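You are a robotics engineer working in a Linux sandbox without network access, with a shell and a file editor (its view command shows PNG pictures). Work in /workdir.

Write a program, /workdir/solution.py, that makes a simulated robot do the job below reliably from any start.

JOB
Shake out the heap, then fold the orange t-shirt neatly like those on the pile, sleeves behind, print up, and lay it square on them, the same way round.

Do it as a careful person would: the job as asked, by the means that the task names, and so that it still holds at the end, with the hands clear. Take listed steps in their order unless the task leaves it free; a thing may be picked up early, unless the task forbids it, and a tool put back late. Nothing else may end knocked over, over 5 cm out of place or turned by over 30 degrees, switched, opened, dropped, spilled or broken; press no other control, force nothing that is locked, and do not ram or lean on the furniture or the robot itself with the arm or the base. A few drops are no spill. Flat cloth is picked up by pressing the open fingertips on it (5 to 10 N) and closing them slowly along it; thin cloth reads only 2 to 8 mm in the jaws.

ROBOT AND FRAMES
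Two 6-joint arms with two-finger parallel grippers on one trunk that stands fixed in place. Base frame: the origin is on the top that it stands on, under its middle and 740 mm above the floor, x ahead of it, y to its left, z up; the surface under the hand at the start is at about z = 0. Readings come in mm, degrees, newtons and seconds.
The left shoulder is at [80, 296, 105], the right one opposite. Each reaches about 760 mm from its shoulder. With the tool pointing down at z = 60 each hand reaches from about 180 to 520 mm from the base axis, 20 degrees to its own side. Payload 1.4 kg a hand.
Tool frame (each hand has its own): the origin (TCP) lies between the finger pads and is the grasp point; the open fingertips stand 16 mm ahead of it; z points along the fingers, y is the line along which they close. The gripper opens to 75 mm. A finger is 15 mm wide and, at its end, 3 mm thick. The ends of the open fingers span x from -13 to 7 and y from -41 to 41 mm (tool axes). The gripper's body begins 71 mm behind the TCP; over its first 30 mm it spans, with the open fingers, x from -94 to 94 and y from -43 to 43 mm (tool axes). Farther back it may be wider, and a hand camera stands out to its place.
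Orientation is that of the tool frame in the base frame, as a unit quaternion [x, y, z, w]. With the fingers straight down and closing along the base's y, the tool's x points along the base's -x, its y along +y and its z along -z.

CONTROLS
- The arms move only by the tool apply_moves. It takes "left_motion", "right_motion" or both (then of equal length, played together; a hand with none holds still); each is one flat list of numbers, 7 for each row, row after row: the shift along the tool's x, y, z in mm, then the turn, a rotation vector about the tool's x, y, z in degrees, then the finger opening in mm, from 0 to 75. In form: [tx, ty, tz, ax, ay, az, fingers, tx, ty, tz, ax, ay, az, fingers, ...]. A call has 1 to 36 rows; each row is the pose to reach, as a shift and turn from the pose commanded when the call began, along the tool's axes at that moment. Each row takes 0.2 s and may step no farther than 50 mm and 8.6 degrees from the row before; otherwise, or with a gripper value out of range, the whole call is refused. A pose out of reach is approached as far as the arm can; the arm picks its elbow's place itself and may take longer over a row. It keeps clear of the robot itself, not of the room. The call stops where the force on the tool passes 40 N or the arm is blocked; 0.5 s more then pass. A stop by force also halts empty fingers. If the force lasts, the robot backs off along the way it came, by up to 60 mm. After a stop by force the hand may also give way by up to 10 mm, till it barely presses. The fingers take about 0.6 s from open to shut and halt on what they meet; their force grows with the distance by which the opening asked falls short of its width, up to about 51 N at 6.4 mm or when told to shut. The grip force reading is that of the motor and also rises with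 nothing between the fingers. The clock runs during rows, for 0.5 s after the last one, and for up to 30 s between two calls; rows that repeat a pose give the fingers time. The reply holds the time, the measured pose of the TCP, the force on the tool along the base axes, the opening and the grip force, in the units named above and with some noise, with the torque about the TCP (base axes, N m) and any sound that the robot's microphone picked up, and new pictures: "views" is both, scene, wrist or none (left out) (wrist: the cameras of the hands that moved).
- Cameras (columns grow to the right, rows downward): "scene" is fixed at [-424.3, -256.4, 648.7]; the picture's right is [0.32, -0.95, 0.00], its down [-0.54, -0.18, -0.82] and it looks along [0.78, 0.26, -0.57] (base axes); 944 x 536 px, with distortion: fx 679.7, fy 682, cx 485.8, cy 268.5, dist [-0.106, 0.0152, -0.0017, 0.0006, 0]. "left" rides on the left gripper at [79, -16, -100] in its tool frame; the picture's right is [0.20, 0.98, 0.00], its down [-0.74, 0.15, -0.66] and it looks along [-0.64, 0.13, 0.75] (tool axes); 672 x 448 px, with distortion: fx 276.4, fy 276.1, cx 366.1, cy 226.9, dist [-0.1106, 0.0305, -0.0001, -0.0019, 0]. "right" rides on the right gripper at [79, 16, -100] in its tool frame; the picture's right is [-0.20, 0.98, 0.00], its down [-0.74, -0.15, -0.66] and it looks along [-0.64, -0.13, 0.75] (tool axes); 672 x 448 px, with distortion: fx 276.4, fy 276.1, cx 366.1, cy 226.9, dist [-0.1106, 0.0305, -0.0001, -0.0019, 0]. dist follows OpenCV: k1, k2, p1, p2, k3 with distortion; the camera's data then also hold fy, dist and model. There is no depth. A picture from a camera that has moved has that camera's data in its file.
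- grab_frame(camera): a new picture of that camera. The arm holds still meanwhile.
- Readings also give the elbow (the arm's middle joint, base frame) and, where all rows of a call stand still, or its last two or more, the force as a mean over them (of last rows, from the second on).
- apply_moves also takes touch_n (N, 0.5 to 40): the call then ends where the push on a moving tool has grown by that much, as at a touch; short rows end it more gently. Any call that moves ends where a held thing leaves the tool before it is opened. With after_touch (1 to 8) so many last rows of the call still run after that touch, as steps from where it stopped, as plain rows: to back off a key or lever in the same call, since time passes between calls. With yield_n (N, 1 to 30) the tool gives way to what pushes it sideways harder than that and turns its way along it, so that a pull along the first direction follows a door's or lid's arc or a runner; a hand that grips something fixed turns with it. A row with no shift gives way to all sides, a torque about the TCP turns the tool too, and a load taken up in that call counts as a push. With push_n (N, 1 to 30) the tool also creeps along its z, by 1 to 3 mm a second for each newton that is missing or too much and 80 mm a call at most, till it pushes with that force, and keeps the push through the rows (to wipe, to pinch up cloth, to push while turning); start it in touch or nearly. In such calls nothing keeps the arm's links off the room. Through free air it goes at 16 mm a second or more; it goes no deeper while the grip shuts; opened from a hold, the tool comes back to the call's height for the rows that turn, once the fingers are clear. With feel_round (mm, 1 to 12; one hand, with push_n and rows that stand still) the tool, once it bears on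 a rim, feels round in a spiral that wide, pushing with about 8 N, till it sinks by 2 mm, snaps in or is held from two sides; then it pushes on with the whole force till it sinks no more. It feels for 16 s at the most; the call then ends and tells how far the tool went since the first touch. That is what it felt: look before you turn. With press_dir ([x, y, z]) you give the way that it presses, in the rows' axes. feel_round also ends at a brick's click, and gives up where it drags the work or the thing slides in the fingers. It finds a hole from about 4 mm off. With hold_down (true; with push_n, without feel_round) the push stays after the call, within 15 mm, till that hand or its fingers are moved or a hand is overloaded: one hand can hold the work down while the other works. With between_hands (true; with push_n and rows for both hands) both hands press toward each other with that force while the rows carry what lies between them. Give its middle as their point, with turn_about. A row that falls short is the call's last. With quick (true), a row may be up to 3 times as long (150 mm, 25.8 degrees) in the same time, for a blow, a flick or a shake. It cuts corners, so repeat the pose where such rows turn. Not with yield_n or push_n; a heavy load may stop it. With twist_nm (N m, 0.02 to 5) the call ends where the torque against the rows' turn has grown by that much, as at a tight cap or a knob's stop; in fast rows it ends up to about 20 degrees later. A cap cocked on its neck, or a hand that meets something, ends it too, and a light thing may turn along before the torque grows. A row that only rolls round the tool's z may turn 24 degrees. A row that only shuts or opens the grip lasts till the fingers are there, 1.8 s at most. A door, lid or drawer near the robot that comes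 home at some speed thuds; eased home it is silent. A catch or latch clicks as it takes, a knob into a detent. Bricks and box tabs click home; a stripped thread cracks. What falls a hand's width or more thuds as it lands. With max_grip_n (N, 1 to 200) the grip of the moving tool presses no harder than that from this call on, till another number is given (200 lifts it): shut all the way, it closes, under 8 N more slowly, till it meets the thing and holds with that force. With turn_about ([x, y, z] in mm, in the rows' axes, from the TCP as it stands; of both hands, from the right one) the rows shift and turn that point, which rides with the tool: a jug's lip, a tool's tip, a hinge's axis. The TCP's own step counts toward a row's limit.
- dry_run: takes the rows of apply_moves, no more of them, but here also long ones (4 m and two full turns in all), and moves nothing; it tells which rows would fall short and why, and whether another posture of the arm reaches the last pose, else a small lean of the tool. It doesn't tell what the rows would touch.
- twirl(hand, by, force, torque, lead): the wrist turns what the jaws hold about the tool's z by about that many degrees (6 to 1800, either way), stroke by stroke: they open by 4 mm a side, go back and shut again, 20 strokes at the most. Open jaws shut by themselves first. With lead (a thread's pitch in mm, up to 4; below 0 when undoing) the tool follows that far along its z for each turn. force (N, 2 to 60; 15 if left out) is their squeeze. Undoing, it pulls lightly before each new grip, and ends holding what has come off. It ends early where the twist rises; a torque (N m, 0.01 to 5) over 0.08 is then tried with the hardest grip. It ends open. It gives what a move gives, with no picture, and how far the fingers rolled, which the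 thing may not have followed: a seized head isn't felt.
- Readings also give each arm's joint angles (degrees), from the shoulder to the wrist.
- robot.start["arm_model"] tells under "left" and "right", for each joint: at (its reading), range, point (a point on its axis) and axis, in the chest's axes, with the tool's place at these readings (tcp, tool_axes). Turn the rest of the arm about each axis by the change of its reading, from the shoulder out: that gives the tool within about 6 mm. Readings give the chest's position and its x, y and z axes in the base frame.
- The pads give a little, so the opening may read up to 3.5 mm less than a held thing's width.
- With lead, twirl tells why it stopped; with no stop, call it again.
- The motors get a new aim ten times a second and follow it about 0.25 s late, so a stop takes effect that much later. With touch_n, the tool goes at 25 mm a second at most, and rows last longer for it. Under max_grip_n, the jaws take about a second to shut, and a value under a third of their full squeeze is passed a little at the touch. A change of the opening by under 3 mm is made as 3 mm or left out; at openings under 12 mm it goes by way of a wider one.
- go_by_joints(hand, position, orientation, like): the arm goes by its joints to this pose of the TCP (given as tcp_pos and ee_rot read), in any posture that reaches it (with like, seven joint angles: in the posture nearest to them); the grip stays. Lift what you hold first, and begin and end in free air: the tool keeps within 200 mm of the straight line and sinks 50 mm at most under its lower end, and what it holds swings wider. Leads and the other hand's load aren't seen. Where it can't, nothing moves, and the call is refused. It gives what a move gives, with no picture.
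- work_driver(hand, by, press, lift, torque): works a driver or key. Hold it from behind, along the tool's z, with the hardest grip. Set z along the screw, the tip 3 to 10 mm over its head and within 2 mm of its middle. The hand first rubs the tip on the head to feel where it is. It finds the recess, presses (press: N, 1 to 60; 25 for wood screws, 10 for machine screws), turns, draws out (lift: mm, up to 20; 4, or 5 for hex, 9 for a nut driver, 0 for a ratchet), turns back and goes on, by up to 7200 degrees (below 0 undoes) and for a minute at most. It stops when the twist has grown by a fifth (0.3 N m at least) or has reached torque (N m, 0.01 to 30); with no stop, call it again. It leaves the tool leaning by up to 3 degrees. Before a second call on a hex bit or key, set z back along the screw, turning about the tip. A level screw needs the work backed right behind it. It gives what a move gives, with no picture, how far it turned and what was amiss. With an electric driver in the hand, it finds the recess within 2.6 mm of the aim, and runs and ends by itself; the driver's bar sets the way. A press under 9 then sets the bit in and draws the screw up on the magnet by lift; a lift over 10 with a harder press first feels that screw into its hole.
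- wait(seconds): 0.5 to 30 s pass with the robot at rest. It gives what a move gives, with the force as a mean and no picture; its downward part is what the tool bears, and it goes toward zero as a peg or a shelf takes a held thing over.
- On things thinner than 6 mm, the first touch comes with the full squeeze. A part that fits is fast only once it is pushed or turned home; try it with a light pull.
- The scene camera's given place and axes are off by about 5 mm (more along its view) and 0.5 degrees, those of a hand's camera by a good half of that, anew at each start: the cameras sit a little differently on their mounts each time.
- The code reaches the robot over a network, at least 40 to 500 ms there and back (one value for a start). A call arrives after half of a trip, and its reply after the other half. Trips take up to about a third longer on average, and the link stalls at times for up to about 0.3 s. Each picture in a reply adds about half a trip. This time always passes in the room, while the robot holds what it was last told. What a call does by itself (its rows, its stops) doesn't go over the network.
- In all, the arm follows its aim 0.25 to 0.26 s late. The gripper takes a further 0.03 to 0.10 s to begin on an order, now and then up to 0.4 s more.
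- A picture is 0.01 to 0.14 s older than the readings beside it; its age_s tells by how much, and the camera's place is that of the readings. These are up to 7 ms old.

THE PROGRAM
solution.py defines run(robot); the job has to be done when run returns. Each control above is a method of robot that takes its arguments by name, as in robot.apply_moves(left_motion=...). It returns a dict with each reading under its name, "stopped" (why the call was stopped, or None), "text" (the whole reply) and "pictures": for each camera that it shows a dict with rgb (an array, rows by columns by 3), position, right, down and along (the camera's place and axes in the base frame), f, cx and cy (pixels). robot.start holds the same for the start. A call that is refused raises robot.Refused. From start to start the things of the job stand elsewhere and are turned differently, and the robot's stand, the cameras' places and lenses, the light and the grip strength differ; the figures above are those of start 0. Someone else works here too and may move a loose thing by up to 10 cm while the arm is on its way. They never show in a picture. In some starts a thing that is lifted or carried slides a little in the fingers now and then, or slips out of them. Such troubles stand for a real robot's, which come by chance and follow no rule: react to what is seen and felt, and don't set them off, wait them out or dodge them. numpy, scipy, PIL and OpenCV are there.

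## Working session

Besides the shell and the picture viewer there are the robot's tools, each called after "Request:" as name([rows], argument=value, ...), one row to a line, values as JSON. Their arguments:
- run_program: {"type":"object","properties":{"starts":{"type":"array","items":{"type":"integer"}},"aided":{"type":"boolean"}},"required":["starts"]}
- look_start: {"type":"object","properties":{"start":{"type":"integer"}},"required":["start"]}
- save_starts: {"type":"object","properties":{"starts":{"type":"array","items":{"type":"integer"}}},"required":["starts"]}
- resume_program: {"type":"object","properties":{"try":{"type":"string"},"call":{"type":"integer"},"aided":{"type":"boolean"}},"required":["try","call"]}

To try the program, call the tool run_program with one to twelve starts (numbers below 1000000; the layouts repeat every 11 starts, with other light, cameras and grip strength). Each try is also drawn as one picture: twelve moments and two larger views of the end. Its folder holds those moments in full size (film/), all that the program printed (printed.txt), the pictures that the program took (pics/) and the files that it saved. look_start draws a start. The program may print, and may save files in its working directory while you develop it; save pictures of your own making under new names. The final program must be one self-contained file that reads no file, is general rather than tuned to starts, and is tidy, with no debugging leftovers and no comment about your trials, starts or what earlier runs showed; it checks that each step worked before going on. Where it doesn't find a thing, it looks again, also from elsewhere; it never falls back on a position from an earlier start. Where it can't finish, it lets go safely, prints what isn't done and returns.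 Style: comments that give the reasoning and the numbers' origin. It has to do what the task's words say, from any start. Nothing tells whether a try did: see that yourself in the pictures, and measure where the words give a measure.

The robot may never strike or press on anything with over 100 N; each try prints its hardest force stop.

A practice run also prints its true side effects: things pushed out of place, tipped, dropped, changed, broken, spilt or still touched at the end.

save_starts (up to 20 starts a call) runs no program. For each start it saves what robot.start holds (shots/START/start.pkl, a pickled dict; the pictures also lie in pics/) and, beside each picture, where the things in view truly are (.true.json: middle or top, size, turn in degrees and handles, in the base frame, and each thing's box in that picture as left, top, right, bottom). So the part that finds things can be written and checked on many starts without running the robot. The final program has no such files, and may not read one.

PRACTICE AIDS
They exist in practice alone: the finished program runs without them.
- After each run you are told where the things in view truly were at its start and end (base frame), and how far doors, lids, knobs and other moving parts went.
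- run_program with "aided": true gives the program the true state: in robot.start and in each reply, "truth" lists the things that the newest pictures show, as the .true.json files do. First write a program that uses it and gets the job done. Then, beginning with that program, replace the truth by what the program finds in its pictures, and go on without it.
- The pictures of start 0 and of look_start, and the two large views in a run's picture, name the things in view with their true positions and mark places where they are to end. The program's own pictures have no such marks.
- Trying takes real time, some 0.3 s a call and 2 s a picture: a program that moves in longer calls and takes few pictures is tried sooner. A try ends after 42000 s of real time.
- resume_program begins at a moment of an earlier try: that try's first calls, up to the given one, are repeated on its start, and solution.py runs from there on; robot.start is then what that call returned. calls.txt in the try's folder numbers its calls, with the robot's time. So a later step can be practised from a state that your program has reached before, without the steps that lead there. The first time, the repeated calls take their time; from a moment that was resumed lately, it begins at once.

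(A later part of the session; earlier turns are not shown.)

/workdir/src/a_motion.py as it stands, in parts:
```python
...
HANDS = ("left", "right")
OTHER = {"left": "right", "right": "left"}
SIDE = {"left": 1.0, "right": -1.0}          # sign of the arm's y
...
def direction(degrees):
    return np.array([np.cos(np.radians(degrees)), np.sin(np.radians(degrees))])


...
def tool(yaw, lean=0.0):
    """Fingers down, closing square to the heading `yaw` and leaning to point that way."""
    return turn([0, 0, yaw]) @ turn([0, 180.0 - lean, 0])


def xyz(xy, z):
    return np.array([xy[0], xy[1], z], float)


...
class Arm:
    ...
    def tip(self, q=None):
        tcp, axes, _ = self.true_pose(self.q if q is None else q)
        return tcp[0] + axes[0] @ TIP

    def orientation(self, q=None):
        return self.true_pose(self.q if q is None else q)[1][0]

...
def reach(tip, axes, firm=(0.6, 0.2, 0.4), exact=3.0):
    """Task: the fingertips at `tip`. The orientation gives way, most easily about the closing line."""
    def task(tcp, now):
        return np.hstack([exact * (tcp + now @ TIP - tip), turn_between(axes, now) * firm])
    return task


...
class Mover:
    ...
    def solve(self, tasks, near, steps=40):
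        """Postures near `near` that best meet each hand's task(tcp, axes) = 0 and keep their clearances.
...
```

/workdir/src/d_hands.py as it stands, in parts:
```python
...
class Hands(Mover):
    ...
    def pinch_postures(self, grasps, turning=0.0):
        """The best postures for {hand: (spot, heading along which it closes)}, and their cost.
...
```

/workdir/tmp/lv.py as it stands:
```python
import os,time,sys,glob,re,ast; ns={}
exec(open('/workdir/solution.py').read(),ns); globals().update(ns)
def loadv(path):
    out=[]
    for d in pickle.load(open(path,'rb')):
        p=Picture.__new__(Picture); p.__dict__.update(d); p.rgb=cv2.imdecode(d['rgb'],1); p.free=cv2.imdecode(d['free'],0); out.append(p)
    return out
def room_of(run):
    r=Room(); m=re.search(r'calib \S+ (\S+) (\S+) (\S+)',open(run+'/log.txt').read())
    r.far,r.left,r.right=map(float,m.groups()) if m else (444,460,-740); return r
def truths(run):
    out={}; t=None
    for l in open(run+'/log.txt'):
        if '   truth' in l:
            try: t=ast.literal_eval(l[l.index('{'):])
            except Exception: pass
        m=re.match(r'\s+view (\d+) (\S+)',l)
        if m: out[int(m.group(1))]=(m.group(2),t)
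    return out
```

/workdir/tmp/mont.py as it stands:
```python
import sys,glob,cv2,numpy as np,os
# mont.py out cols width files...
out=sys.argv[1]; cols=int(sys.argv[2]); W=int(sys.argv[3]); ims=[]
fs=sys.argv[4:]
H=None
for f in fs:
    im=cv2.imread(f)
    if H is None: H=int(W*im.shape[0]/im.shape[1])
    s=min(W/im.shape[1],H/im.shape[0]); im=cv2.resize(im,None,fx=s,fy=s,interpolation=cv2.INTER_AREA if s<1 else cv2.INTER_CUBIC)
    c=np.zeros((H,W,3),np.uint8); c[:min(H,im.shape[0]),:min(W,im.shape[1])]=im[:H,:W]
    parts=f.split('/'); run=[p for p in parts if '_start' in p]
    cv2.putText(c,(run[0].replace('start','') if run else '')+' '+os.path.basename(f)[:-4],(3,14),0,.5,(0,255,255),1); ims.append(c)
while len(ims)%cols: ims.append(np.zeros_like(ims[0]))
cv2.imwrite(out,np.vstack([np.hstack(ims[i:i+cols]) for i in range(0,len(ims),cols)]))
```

```bash
cd /workdir && ls runs/019_start5 runs/020_start5 | tr '\n' ' ' && python3 tmp/mont.py tmp/m.jpg 4 480 runs/019_start5/v*.jpg runs/019_start5/h01*.jpg && python3 tmp/mont.py tmp/m1.jpg 4 480 runs/020_start5/v*.jpg runs/020_start5/h*.jpg; grep -v '^     \[' runs/020_start5/log.txt | cut -c1-200 | grep -v 'wait\|go_by' | head -70
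```

```text
runs/019_start5: calls.txt film film.png h01_hang_l.jpg h01_hang_r.jpg h01_hang_s.jpg h01_touch_l.jpg h01_touch_r.jpg h01_touch_s.jpg log.txt pics printed.txt solution.py v01.pkl v01_strip.jpg v02.pkl v02_packet.jpg  runs/020_start5: calls.txt film film.png h02_mid_s.jpg h03_down_l.jpg h03_down_r.jpg h03_mid_l.jpg h03_mid_r.jpg h03_mid_s.jpg h04_lift_l.jpg h04_lift_r.jpg h04_lift_s.jpg h04_over_l.jpg h04_over_r.jpg h04_over_s.jpg h05_end_s.jpg log.txt pics printed.txt solution.py v01.pkl v01_side82.jpg v02.pkl v02_fold1.jpg v03.pkl v03_strip.jpg v04.pkl v04_packet.jpg v05.pkl v05_end.jpg #3 apply 1 rows t=87.0 wall=678  | l [260. 127. 315.] F[-1. -0. -2.] o73.5 g0 | r [ 260. -128.  316.] F[1. 1. 1.] o74.8 g0
#5   truth {'top_z': 44.0, 'own_corners': [[373.0, -106.0, 2.0], [321.0, 176.0, 2.0], [199.0, 139.0, 28.0], [184.0, -215.0, 11.0]], 'lies_open': 0.64, 'neck': [98.0, 1.0, 4.0]}
#6   truth {'top_z': 44.0, 'own_corners': [[373.0, -106.0, 2.0], [321.0, 176.0, 2.0], [199.0, 139.0, 28.0], [184.0, -215.0, 11.0]], 'lies_open': 0.64, 'neck': [98.0, 1.0, 4.0]}
  flat: yoke 2.1 print 2032 up True length 273
  view 1 side82 call 6 area 77652 unseen 0
cost 27.342554436283677
#7 apply 36 rows t=98.1 wall=702  | l [128. -70.  75.] F[ 1. -1. -0.] o34.0 g0 | r [351. -85. 108.] F[-1. -2. -1.] o33.8 g0
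#8 apply 2 rows t=99.4 wall=705  | l [133. -69.  75.] F[-1.  3. -1.] o34.0 g0 | r [344. -46.  76.] F[-2. -1. -1.] o33.8 g0
#9 apply 4 rows t=101.0 wall=715  | l [132. -71.  20.] F[-0.  1.  8.] o34.0 g0 | r [346. -42.  22.] F[-1.  2.  8.] o33.8 g0
#10 apply 8 rows t=103.5 wall=744  | l [133. -69.  20.] F[-0.  1.  3.] o3.0 g58 | r [347. -40.  23.] F[-2. -1.  3.] o3.2 g58
#11 apply 21 rows t=108.7 wall=794  | l [253. 116. 335.] F[-1. -0. -3.] o3.0 g58 | r [ 252. -107.  345.] F[ 0. -0. -3.] o3.0 g58
#12 apply 2 rows t=112.7 wall=842  | l [251. 187. 337.] F[ 0. -2. -2.] o3.0 g58 | r [ 248. -182.  349.] F[-1.  1.  1.] o3.0 g57
#13 apply 1 rows t=113.9 wall=860  | l [252. 184. 336.] F[ 0. -1. -1.] o3.0 g58 | r [ 248. -177.  348.] F[-1.  2. -1.] o3.0 g58
span 345.43228123447955
#14 apply 4 rows t=115.5 wall=881  | l [252. 184. 336.] F[-0. -0. -1.] o3.0 g58 | r [ 249. -177.  346.] F[ 0.  1. -1.] o3.0 g58
#15 apply 30 rows t=122.7 wall=966  | l [378. 204.  26.] F[-1.  0.  0.] o3.0 g58 | r [ 381. -132.   27.] F[-2.  0. -0.] o3.0 g58
#16 apply 5 rows t=124.5 wall=989  | l [378. 206.  94.] F[-2.  1. -2.] o29.5 g0 | r [ 379. -135.   90.] F[-2. -1. -2.] o30.5 g0
#17 apply 25 rows t=130.5 wall=999  | l [260. 127. 313.] F[ 1.  0. -2.] o74.5 g0 | r [ 261. -128.  316.] F[1. 1. 1.] o75.0 g0
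#19   truth {'top_z': 26.0, 'own_corners': [[333.0, -161.0, 9.0], [184.0, -142.0, 2.0], [182.0, 147.0, 1.0], [259.0, 137.0, 15.0]], 'lies_open': 0.67, 'neck': [324.0, 224.0, 2.0]}
#20   truth {'top_z': 26.0, 'own_corners': [[333.0, -161.0, 9.0], [184.0, -142.0, 2.0], [182.0, 147.0, 1.0], [259.0, 137.0, 15.0]], 'lies_open': 0.67, 'neck': [324.0, 224.0, 2.0]}
strip half 70 length 386 misfit 1.9 way -3 head 88 [215. 228. 220. 223. 224. 218.] [405.2 233.3]
sleeve tip [ 95.2 228.1]
cost 5.269131560580714e-10
  view 2 fold1 call 20 area 81672 unseen 0
#21 apply 15 rows t=137.2 wall=1013  | l [188. 148.  80.] F[ 1. -2.  2.] o29.5 g0 | r [ 181. -128.   77.] F[ 0. -1. -1.] o30.0 g0
#22 apply 4 rows t=138.8 wall=1025  | l [189. 148.  20.] F[1. 0. 8.] o29.5 g0 | r [ 182. -126.   19.] F[ 0. -0.  8.] o30.0 g0
#23 apply 8 rows t=141.3 wall=1077  | l [188. 144.  20.] F[-0.  0.  7.] o3.0 g58 | r [ 182. -121.   19.] F[-0. -1.  6.] o2.5 g35
flaps {'left': np.float64(50.1448890559561), 'right': np.float64(45.99999345533391)}
#24 apply 10 rows t=144.1 wall=1115  | l [251. 142.  71.] F[ 0. -0. -0.] o3.0 g58 | r [ 240. -129.   62.] F[-2. -0. -0.] o2.5 g35
#25   truth {'top_z': 61.0, 'own_corners': [[333.0, -160.0, 9.0], [248.0, -130.0, 51.0], [239.0, 139.0, 52.0], [279.0, 134.0, 28.0]], 'lies_open': 0.49, 'neck': [319.0, 221.0, 2.0]}
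#26 apply 4 rows t=146.2 wall=1141  | l [278. 141.  39.] F[-0.  0.  1.] o3.0 g58 | r [ 268. -128.   33.] F[3. 2. 0.] o2.5 g35
#27 apply 5 rows t=148.1 wall=1168  | l [298. 143.  93.] F[ 1. -0. -1.] o28.0 g0 | r [ 285. -133.   91.] F[ 0. -0. -0.] o28.5 g0
#28 apply 13 rows t=151.5 wall=1180  | l [261. 127. 314.] F[-0. -1.  0.] o75.0 g0 | r [ 261. -128.  314.] F[-1.  2. -2.] o75.0 g0
#30   truth {'top_z': 45.0, 'own_corners': [[332.0, -160.0, 9.0], [285.0, -133.0, 16.0], [266.0, 144.0, 11.0], [304.0, 131.0, 16.0]], 'lies_open': 0.45, 'neck': [321.0, 221.0, 2.0]}
#31   truth {'top_z': 45.0, 'own_corners': [[332.0, -160.0, 9.0], [285.0, -133.0, 16.0], [266.0, 144.0, 11.0], [304.0, 131.0, 16.0]], 'lies_open': 0.45, 'neck': [321.0, 221.0, 2.0]}
strip half 74 length 382 misfit 3.7 way 0 head 88 [123. 142. 136. 146. 151. 155.] [404.4 230.5]
cost 215.83933777413904
  view 3 strip call 31 area 53100 unseen 0
#32 apply 30 rows t=162.6 wall=1205  | l [ 374. -126.   66.] F[ 0.  0. -0.] o35.5 g0 | r [ 249. -129.   79.] F[-0.  1.  0.] o35.2 g0
#33 apply 4 rows t=164.3 wall=1219  | l [ 377. -132.   16.] F[-0. -0.  3.] o35.5 g0 | r [ 251. -128.   23.] F[-1. -1.  7.] o35.0 g0
#34 apply 8 rows t=166.7 wall=1251  | l [ 375. -132.   16.] F[-1. -0.  0.] o3.8 g16 | r [ 256. -124.   24.] F[-1.  0.  5.] o4.0 g18
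#35 apply 18 rows t=171.5 wall=1302  | l [380.  96. 152.] F[ 1. -1.  1.] o3.8 g15 | r [255.  92. 161.] F[-0. -3. -2.] o4.0 g18
#36   truth {'top_z': 159.0, 'own_corners': [[365.0, 56.0, 140.0], [290.0, 94.0, 140.0], [264.0, 142.0, 10.0], [302.0, 128.0, 17.0]], 'lies_open': 0.23, 'neck': [324.0, 217.0, 2.0]}
#37   truth {'top_z': 159.0, 'own_corners': [[365.0, 56.0, 140.0], [290.0, 94.0, 140.0], [264.0, 142.0, 10.0], [302.0, 128.0, 17.0]], 'lies_open': 0.23, 'neck': [324.0, 217.0, 2.0]}
#38   truth {'top_z': 159.0, 'own_corners': [[365.0, 56.0, 140.0], [290.0, 94.0, 140.0], [264.0, 142.0, 10.0], [302.0, 128.0, 17.0]], 'lies_open': 0.23, 'neck': [324.0, 217.0, 2.0]}
#39 apply 8 rows t=175.4 wall=1356  | l [383. 216.  33.] F[-1. -1.  1.] o3.8 g16 | r [263. 209.  46.] F[-1. -4.  1.] o4.0 g18
#40   truth {'top_z': 53.0, 'own_corners': [[377.0, 178.0, 34.0], [291.0, 220.0, 25.0], [267.0, 167.0, 1.0], [304.0, 153.0, 15.0]], 'lies_open': 0.22, 'neck': [324.0, 240.0, 2.0]}
#41   truth {'top_z': 53.0, 'own_corners': [[377.0, 178.0, 34.0], [291.0, 220.0, 25.0], [267.0, 167.0, 1.0], [304.0, 153.0, 15.0]], 'lies_open': 0.22, 'neck': [324.0, 240.0, 2.0]}
#42 apply 5 rows t=178.1 wall=1395  | l [385. 238.  86.] F[-1. -0. -1.] o28.5 g0 | r [263. 227.  98.] F[-0. -4.  0.] o27.8 g0
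#43 apply 34 rows t=186.4 wall=1417  | l [261. 127. 314.] F[-0.  0. -1.] o75.0 g0 | r [ 260. -128.  316.] F[-1.  1.  1.] o75.0 g0
#45   truth {'top_z': 53.0, 'own_corners': [[365.0, 180.0, 43.0], [288.0, 225.0, 20.0], [267.0, 166.0, 3.0], [304.0, 152.0, 16.0]], 'lies_open': 0.22, 'neck': [324.0, 239.0, 2.0]}
#46   truth {'top_z': 53.0, 'own_corners': [[365.0, 180.0, 43.0], [288.0, 225.0, 20.0], [267.0, 166.0, 3.0], [304.0, 152.0, 16.0]], 'lies_open': 0.22, 'neck': [324.0, 239.0, 2.0]}
packet [332.8 156.9] 95.0 [169.9 157.2] 0.9315847852402955
cost 134.90208625512267 {'left': (array([396.8, 223.7]), 50.0), 'right': (array([262.8, 207.7]), 140.0)}
  view 4 packet call 46 area 24876 unseen 0
#47 apply 19 rows t=194.3 wall=1439  | l [384. 231.  68.] F[-1. -0. -0.] o46.5 g0 | r [251. 200.  75.] F[ 0. -1.  0.] o45.0 g0
#48 apply 4 rows t=195.9 wall=1468  | l [396. 226.  20.] F[-3. -0.  8.] o46.5 g0 | r [256. 212.  35.] F[ 1. -1.  4.] o45.0 g0
#49 apply 8 rows t=198.4 wall=1537  | l [389. 227.  21.] F[ 1. -1.  1.] o5.0 g11 | r [254. 205.  32.] F[ 0. -2.  2.] o2.0 g9
hang 143.73980004231032 span 134.77391518354577 6.835191104945636 {'left': -48.93441005228637, 'right': 46.78865256443467}
#50 apply 8 rows t=201.0 wall=1593  | l [392. 145. 177.] F[-0. -0. -1.] o4.5 g9 | r [261. 111. 183.] F[ 1. -0. -1.] o2.0 g9
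#51   truth {'top_z': 183.0, 'own_corners': [[392.0, 103.0, 159.0], [291.0, 150.0, 131.0], [269.0, 173.0, 1.0], [306.0, 157.0, 18.0]], 'lies_open': 0.21, 'neck': [332.0, 243.0, 2.0]}
#52   truth {'top_z': 183.0, 'own_corners': [[392.0, 103.0, 159.0], [291.0, 150.0, 131.0], [269.0, 173.0, 1.0], [306.0, 157.0, 18.0]], 'lies_open': 0.21, 'neck': [332.0, 243.0, 2.0]}
#53   truth {'top_z': 183.0, 'own_corners': [[392.0, 103.0, 159.0], [291.0, 150.0, 131.0], [269.0, 173.0, 1.0], [306.0, 157.0, 18.0]], 'lies_open': 0.21, 'neck': [332.0, 243.0, 2.0]}
#54 apply 25 rows t=208.5 wall=1742  | l [206. -69. 193.] F[-1.  0. -2.] o4.2 g7 | r [ 170. -213.  196.] F[ 0.  0. -0.] o2.0 g10
#55   truth {'top_z': 193.0, 'own_corners': [[216.0, -101.0, 154.0], [163.0, -185.0, 138.0], [153.0, -61.0, 2.0], [193.0, -70.0, 17.0]], 'lies_open': 0.24, 'neck': [201.0, 21.0, 2.0]}
#56   truth {'top_z': 193.0, 'own_corners': [[216.0, -101.0, 154.0], [163.0, -185.0, 138.0], [153.0, -61.0, 2.0], [193.0, -70.0, 17.0]], 'lies_open': 0.24, 'neck': [201.0, 21.0, 2.0]}
#57   truth {'top_z': 193.0, 'own_corners': [[216.0, -101.0, 154.0], [163.0, -185.0, 138.0], [153.0, -61.0, 2.0], [193.0, -70.0, 17.0]], 'lies_open': 0.24, 'neck': [201.0, 21.0, 2.0]}
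#58 apply 16 rows t=214.1 wall=1861  | l [ 343. -110.   29.] F[ 1. -1.  1.] o4.2 g7 | r [ 312. -254.   35.] F[1. 0. 0.] o2.0 g10
#59 apply 5 rows t=215.9 wall=1889  | l [ 344. -110.  105.] F[-1.  2. -3.] o29.8 g0 | r [ 314. -255.  103.] F[-0. -2. -0.] o30.5 g0
#60 apply 28 rows t=222.8 wall=1904  | l [260. 127. 316.] F[0. 0. 0.] o74.8 g0 | r [ 260. -128.  314.] F[-2.  1. -2.] o75.0 g0
```

View /workdir/tmp/m.jpg

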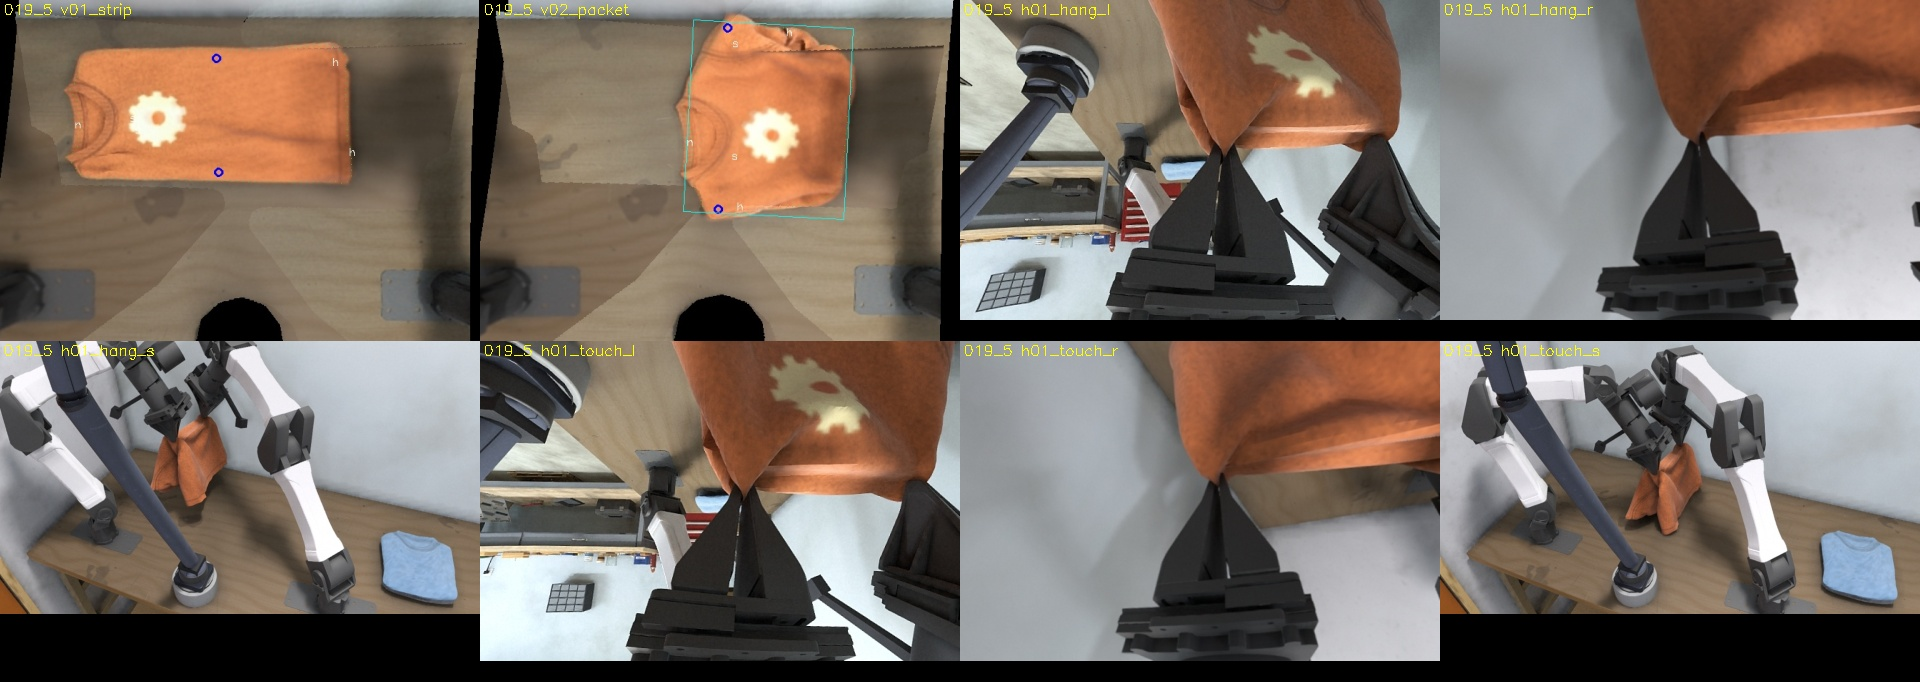

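View /workdir/tmp/m1.jpg

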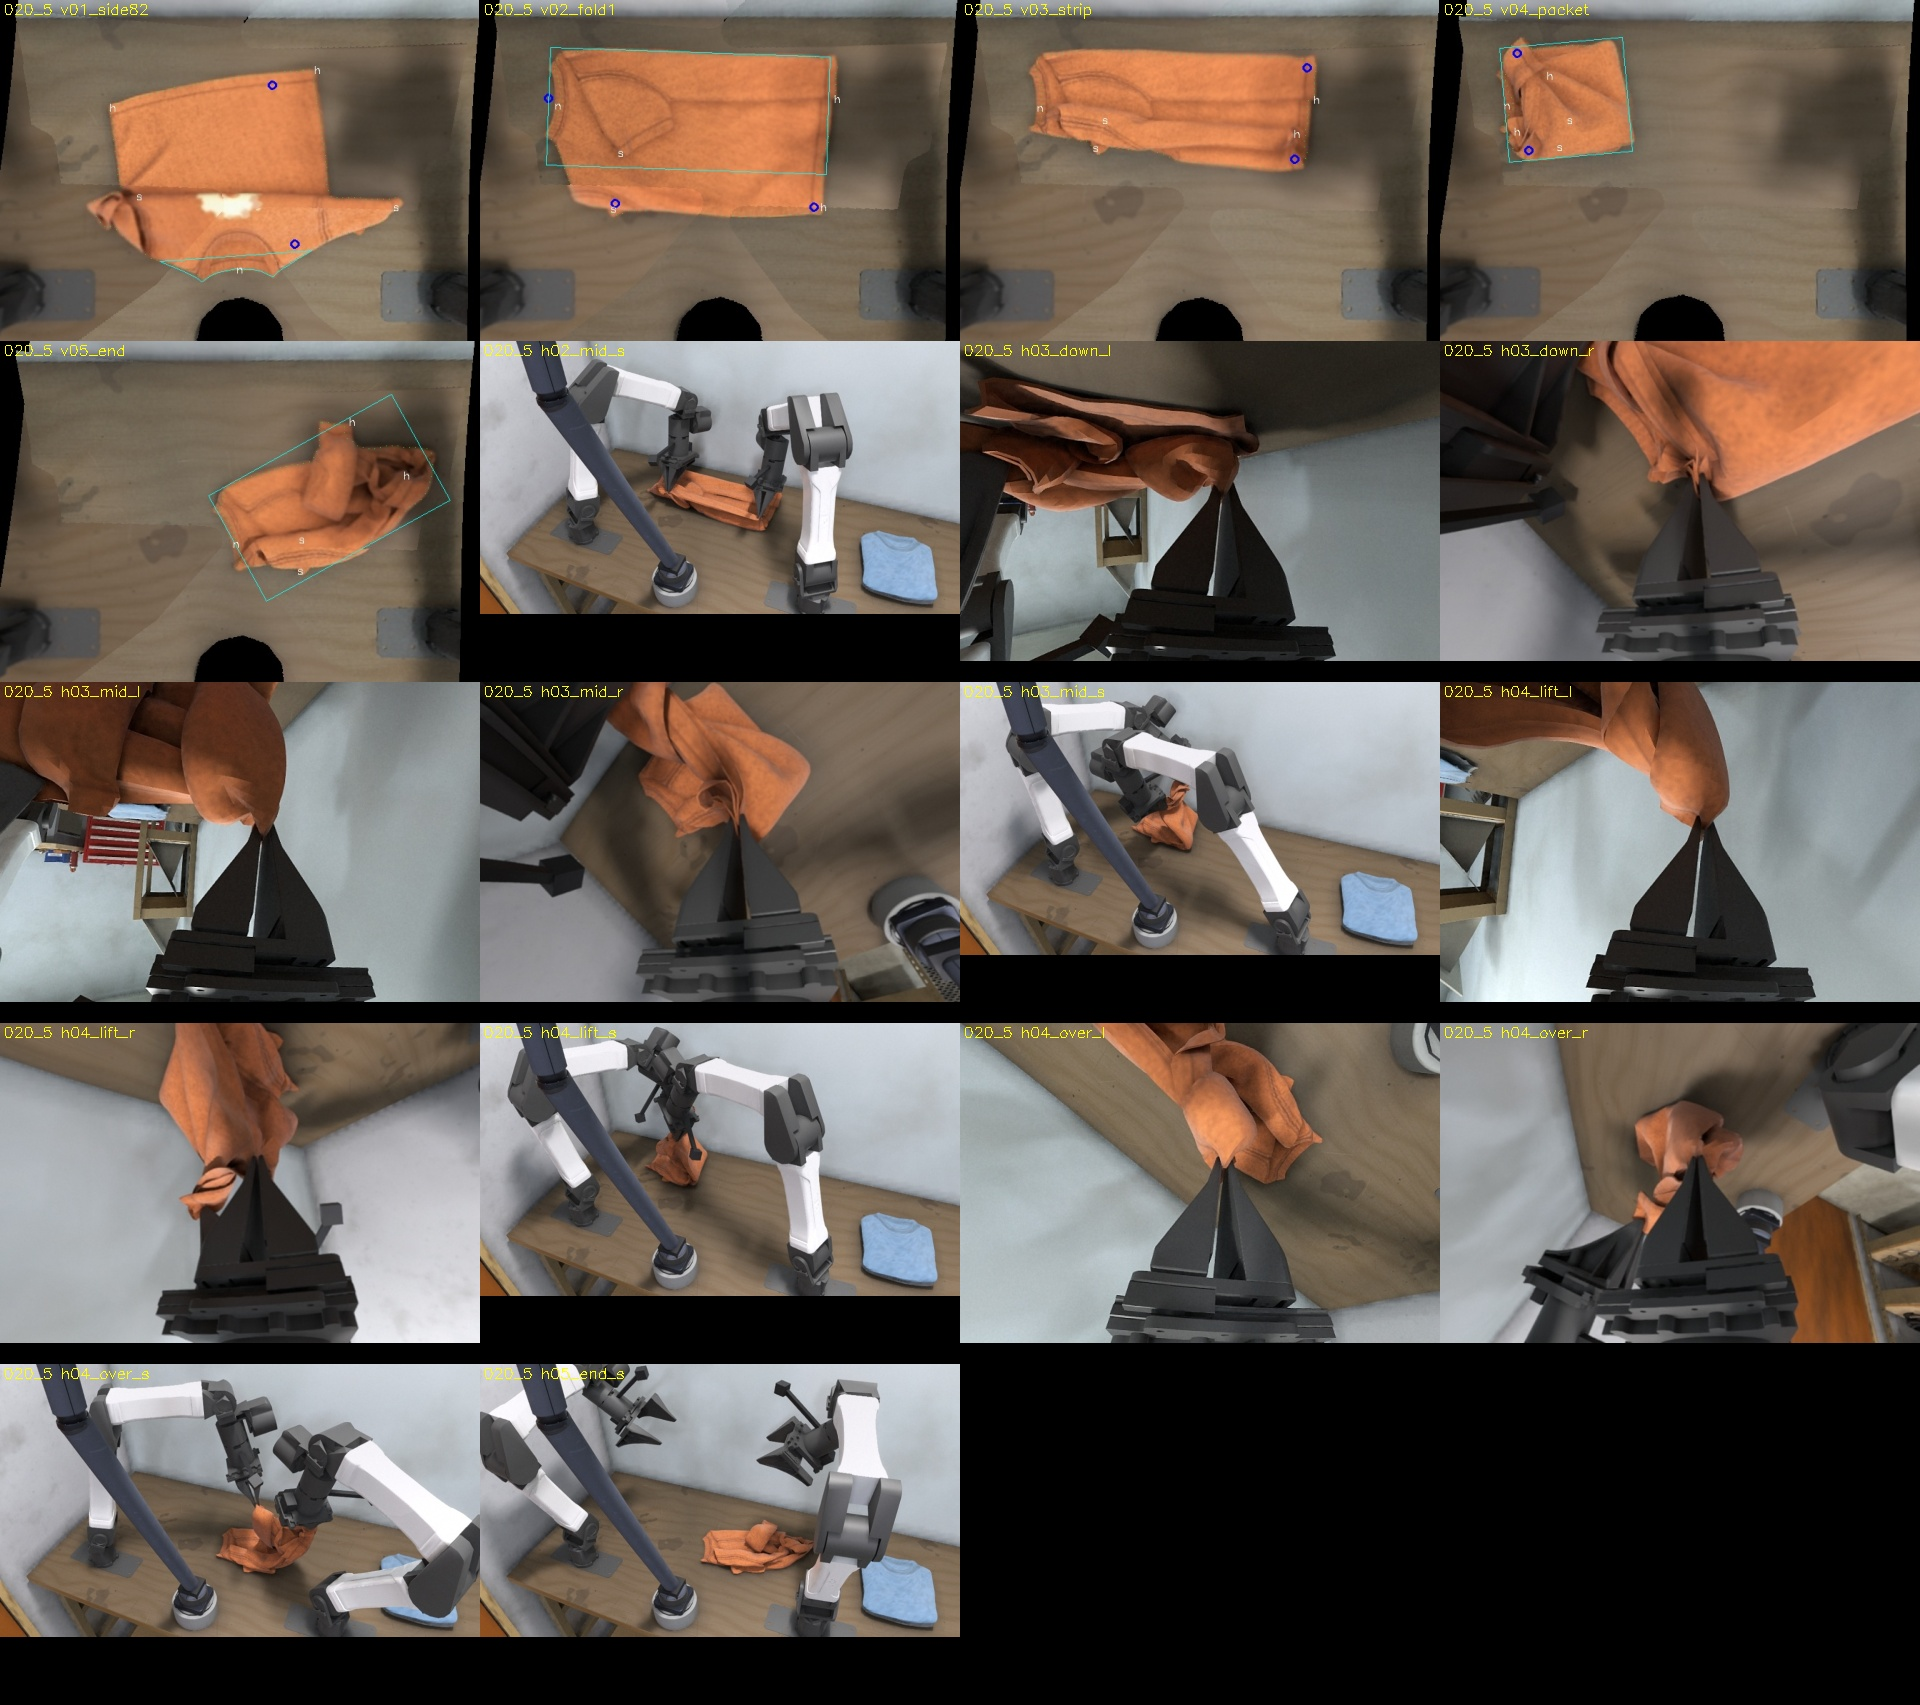

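```bash
cd /workdir/tmp && cat > t37.py <<'EOF'
from t29 import *
print('start of lay: tip error at x,z for y=172')
for z in (300,215,10):
    row=[]
    for x in (90,105,120,135,150):
        q={h:np.array([SIDE[h]*-50*-1*1,0,110,60,90,0.]) for h in HANDS}
        q={h:np.array([-SIDE[h]*(-SIDE[h]*60),0,110,60,90,0.]) for h in HANDS}
        q,c=w.solve({h:reach(xyz((x,SIDE[h]*172),z),tool(-SIDE[h]*90,np.interp(z,[80,380],[0,50])),(.2,.1,.2)) for h in HANDS},q)
        row.append('%d: c%4.0f e%.0f %s'%(x,c,np.linalg.norm(w.arms['left'].tip(q['left'])-[x,172,z]),w.arms['left'].orientation(q['left'])[:,2].round(1)))
    print(z,' | '.join(row))
print('end pinch, closing along the strip')
for span in (105,125):
  for hd,y in ((90,-160),(90,-60),(90,40),(110,-160)):
    for far in HANDS:
        row=[]
        for x in (200,240,280,320):
            n=direction(hd-90)
            q,c=w.pinch_postures({far:(np.array([x,y])+span/2*n,hd),OTHER[far]:(np.array([x,y])-span/2*n,hd)})
            row.append('%4.0f %s'%(c,[np.round(np.degrees(np.arcsin(w.arms[h].orientation(q[h])[2,:2]))).astype(int).tolist() for h in (OTHER[far],far)]))
        print(span,hd,y,far,' | '.join(row))
EOF
python3 t37.py
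```

```text
start of lay: tip error at x,z for y=172
300 90: c  60 e0 [ 0.5 -0.8 -0.3] | 105: c  47 e0 [ 0.5 -0.8 -0.4] | 120: c  41 e0 [ 0.4 -0.8 -0.4] | 135: c  37 e0 [ 0.4 -0.8 -0.5] | 150: c  33 e0 [ 0.3 -0.8 -0.5]
215 90: c 556 e4 [ 0.5 -0.8 -0.5] | 105: c 163 e0 [ 0.4 -0.7 -0.6] | 120: c 137 e0 [ 0.2 -0.7 -0.7] | 135: c 576 e1 [ 0.1 -0.8 -0.6] | 150: c  28 e0 [ 0.1 -0.6 -0.8]
10 90: c4369 e12 [-0.7  0.2 -0.7] | 105: c 992 e5 [-0.6  0.3 -0.7] | 120: c 162 e0 [-0.6  0.1 -0.8] | 135: c  71 e0 [-0.4  0.3 -0.9] | 150: c  13 e0 [-0.2  0.1 -1. ]
end pinch, closing along the strip
105 90 -160 left  412 [[-6, -4], [23, 10]] |  299 [[-45, 3], [-20, 7]] |  498 [[-46, 9], [-15, 3]] | 5073 [[-48, -8], [16, 36]]
105 90 -160 right  700 [[-10, -15], [8, 9]] |  831 [[-46, -6], [6, -1]] |  700 [[-42, 5], [-10, 2]] |  279 [[38, -1], [-22, -4]]
105 90 -60 left  245 [[-30, -1], [21, 5]] |  132 [[-46, -5], [-12, -1]] |  456 [[-46, 4], [-5, 0]] |  713 [[-44, -16], [-22, 5]]
105 90 -60 right  197 [[-36, -2], [20, 3]] |  279 [[-46, -10], [3, -1]] |  183 [[38, -2], [-15, -1]] |  259 [[37, -3], [-21, -5]]
105 90 40 left  165 [[6, 4], [16, 5]] |  266 [[-46, 9], [4, 1]] |  639 [[-44, -16], [-8, -1]] |  326 [[38, 2], [-18, 9]]
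105 90 40 right  158 [[-25, 2], [21, 4]] |  202 [[-46, 7], [7, 0]] |  194 [[39, 0], [-3, 2]] |  328 [[36, 7], [-22, 3]]
105 110 -160 left  322 [[-3, -6], [33, 10]] |  865 [[-14, -12], [9, 12]] |  612 [[-30, 12], [-6, -5]] |  571 [[-46, -6], [-20, 5]]
105 110 -160 right 2405 [[1, -16], [13, 14]] | 2171 [[11, 23], [-1, 8]] | 3132 [[-12, -33], [-1, -6]] | 3555 [[17, -14], [-17, -14]]
125 90 -160 left  358 [[0, -3], [20, 5]] |  175 [[-39, 1], [-13, 5]] |  392 [[-47, 9], [5, -1]] |  497 [[-47, 6], [-30, -13]]
125 90 -160 right  646 [[-6, -10], [6, 9]] |  677 [[-19, -6], [3, -1]] |  512 [[-45, 12], [-14, -1]] |  518 [[-45, 11], [-28, -6]]
125 90 -60 left   64 [[-25, -1], [16, -1]] |  102 [[-46, -3], [0, 0]] |   70 [[37, 0], [-18, 0]] |  542 [[-45, -12], [-28, 6]]
125 90 -60 right   80 [[-31, -2], [13, -2]] |  168 [[-46, -6], [0, 0]] |   71 [[37, -1], [-18, 0]] |  587 [[-44, 15], [-28, -6]]
125 90 40 left  142 [[1, 2], [13, 4]] |  176 [[-45, 7], [0, 0]] |   72 [[37, -1], [-18, 0]] |  612 [[-44, -16], [-28, 5]]
125 90 40 right  331 [[-2, 3], [15, -7]] |  112 [[23, 4], [-8, 1]] |   77 [[37, -1], [-18, -1]] |  557 [[-45, 14], [-34, -7]]
125 110 -160 left  390 [[8, -7], [26, 10]] |  313 [[-16, 3], [14, 3]] |  508 [[-23, 10], [-8, -4]] |  654 [[-44, 15], [-17, -11]]
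125 110 -160 right 1252 [[3, -19], [14, 8]] | 2176 [[-17, -7], [-3, 8]] |  883 [[-34, 0], [-26, -2]] |  579 [[-39, 7], [-29, -5]]
```

```bash
cd /workdir/tmp && cat > t38.py <<'EOF'
from t29 import *
span=120
for hd in (105,115,125,135):
  u=direction(hd); n=direction(hd-90)
  for tx,ty in ((100,140),(100,180),(130,200),(160,240),(70,150),(200,280)):
    c=np.array([tx,ty])-370*u
    if c[0]+80*n[0]>435: continue
    q,cost=w.pinch_postures({'left':(c+span/2*n,hd),'right':(c-span/2*n,hd)})
    print(hd,(tx,ty),'hem',c.round(),'%4.0f %s'%(cost,[np.round(np.degrees(np.arcsin(w.arms[h].orientation(q[h])[2,:2]))).astype(int).tolist() for h in HANDS]))
EOF
python3 t38.py
```

```text
105 (100, 140) hem [ 196. -217.] 1876 [[32, 6], [34, -17]]
105 (100, 180) hem [ 196. -177.] 1078 [[27, 10], [7, -9]]
105 (130, 200) hem [ 226. -157.]  239 [[16, 3], [-20, 3]]
105 (160, 240) hem [ 256. -117.]  258 [[4, -1], [-40, 7]]
105 (70, 150) hem [ 166. -207.] 8941 [[36, 8], [37, -20]]
105 (200, 280) hem [296. -77.]  453 [[-10, -4], [-45, 12]]
115 (100, 140) hem [ 256. -195.]  753 [[2, -13], [-8, 6]]
115 (100, 180) hem [ 256. -155.]  623 [[-29, 0], [-27, -10]]
115 (130, 200) hem [ 286. -135.]  496 [[-14, 0], [-45, -11]]
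115 (160, 240) hem [316. -95.]  567 [[-16, -5], [-45, 13]]
115 (70, 150) hem [ 226. -185.]  318 [[-40, 0], [-12, 3]]
115 (200, 280) hem [356. -55.]  543 [[-40, 6], [-47, -5]]
125 (100, 140) hem [ 312. -163.]  196 [[-2, 5], [-46, -6]]
125 (100, 180) hem [ 312. -123.]  461 [[-16, 2], [-46, -4]]
125 (130, 200) hem [ 342. -103.]  531 [[-2, 8], [-48, -3]]
125 (70, 150) hem [ 282. -153.]  592 [[-9, -4], [-33, -4]]
135 (100, 140) hem [ 362. -122.]  655 [[-34, 5], [-47, 3]]
135 (100, 180) hem [362. -82.]  708 [[-1, 12], [-46, -8]]
135 (70, 150) hem [ 332. -112.]  155 [[-2, 1], [-46, -5]]
```

```bash
cd /workdir; ls; ls src dev; wc -l src/*.py dev/*.py; cat dev/mk.sh
```

```text
__pycache__
dev
pics
runs
shots
solution.py
src
start0
tmp
dev:
base.py
common.py
e1.py
e10.py
e11.py
e12.py
e13.py
e14.py
e15.py
e2.py
e3.py
e4.py
e5.py
e6.py
e7.py
e8.py
e9.py
harness.py
lib0.py
lib1.py
mk.sh
none.py
state
state017
state018

src:
a_motion.py
b_vision.py
c_look.py
d_hands.py
e_spread.py
f_pile.py
   313 src/a_motion.py
   211 src/b_vision.py
   169 src/c_look.py
   245 src/d_hands.py
   213 src/e_spread.py
   143 src/f_pile.py
    22 dev/base.py
    29 dev/common.py
    16 dev/e1.py
   135 dev/e10.py
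   136 dev/e11.py
    12 dev/e12.py
    62 dev/e13.py
    64 dev/e14.py
    76 dev/e15.py
    36 dev/e2.py
    43 dev/e3.py
    32 dev/e4.py
    19 dev/e5.py
    65 dev/e6.py
    27 dev/e7.py
   121 dev/e8.py
   147 dev/e9.py
    63 dev/harness.py
    98 dev/lib0.py
    22 dev/lib1.py
     1 dev/none.py
  2520 total
#!/bin/bash
# mk.sh experiment-file [extra src files]
cd /workdir
( echo 'import os; os.environ["OPENBLAS_NUM_THREADS"]="1"; os.environ["OMP_NUM_THREADS"]="1"'; cat src/[a-z]_*.py ${@:2} dev/harness.py $1 ) > solution.py; python3 -m py_compile solution.py && wc -l solution.py
```

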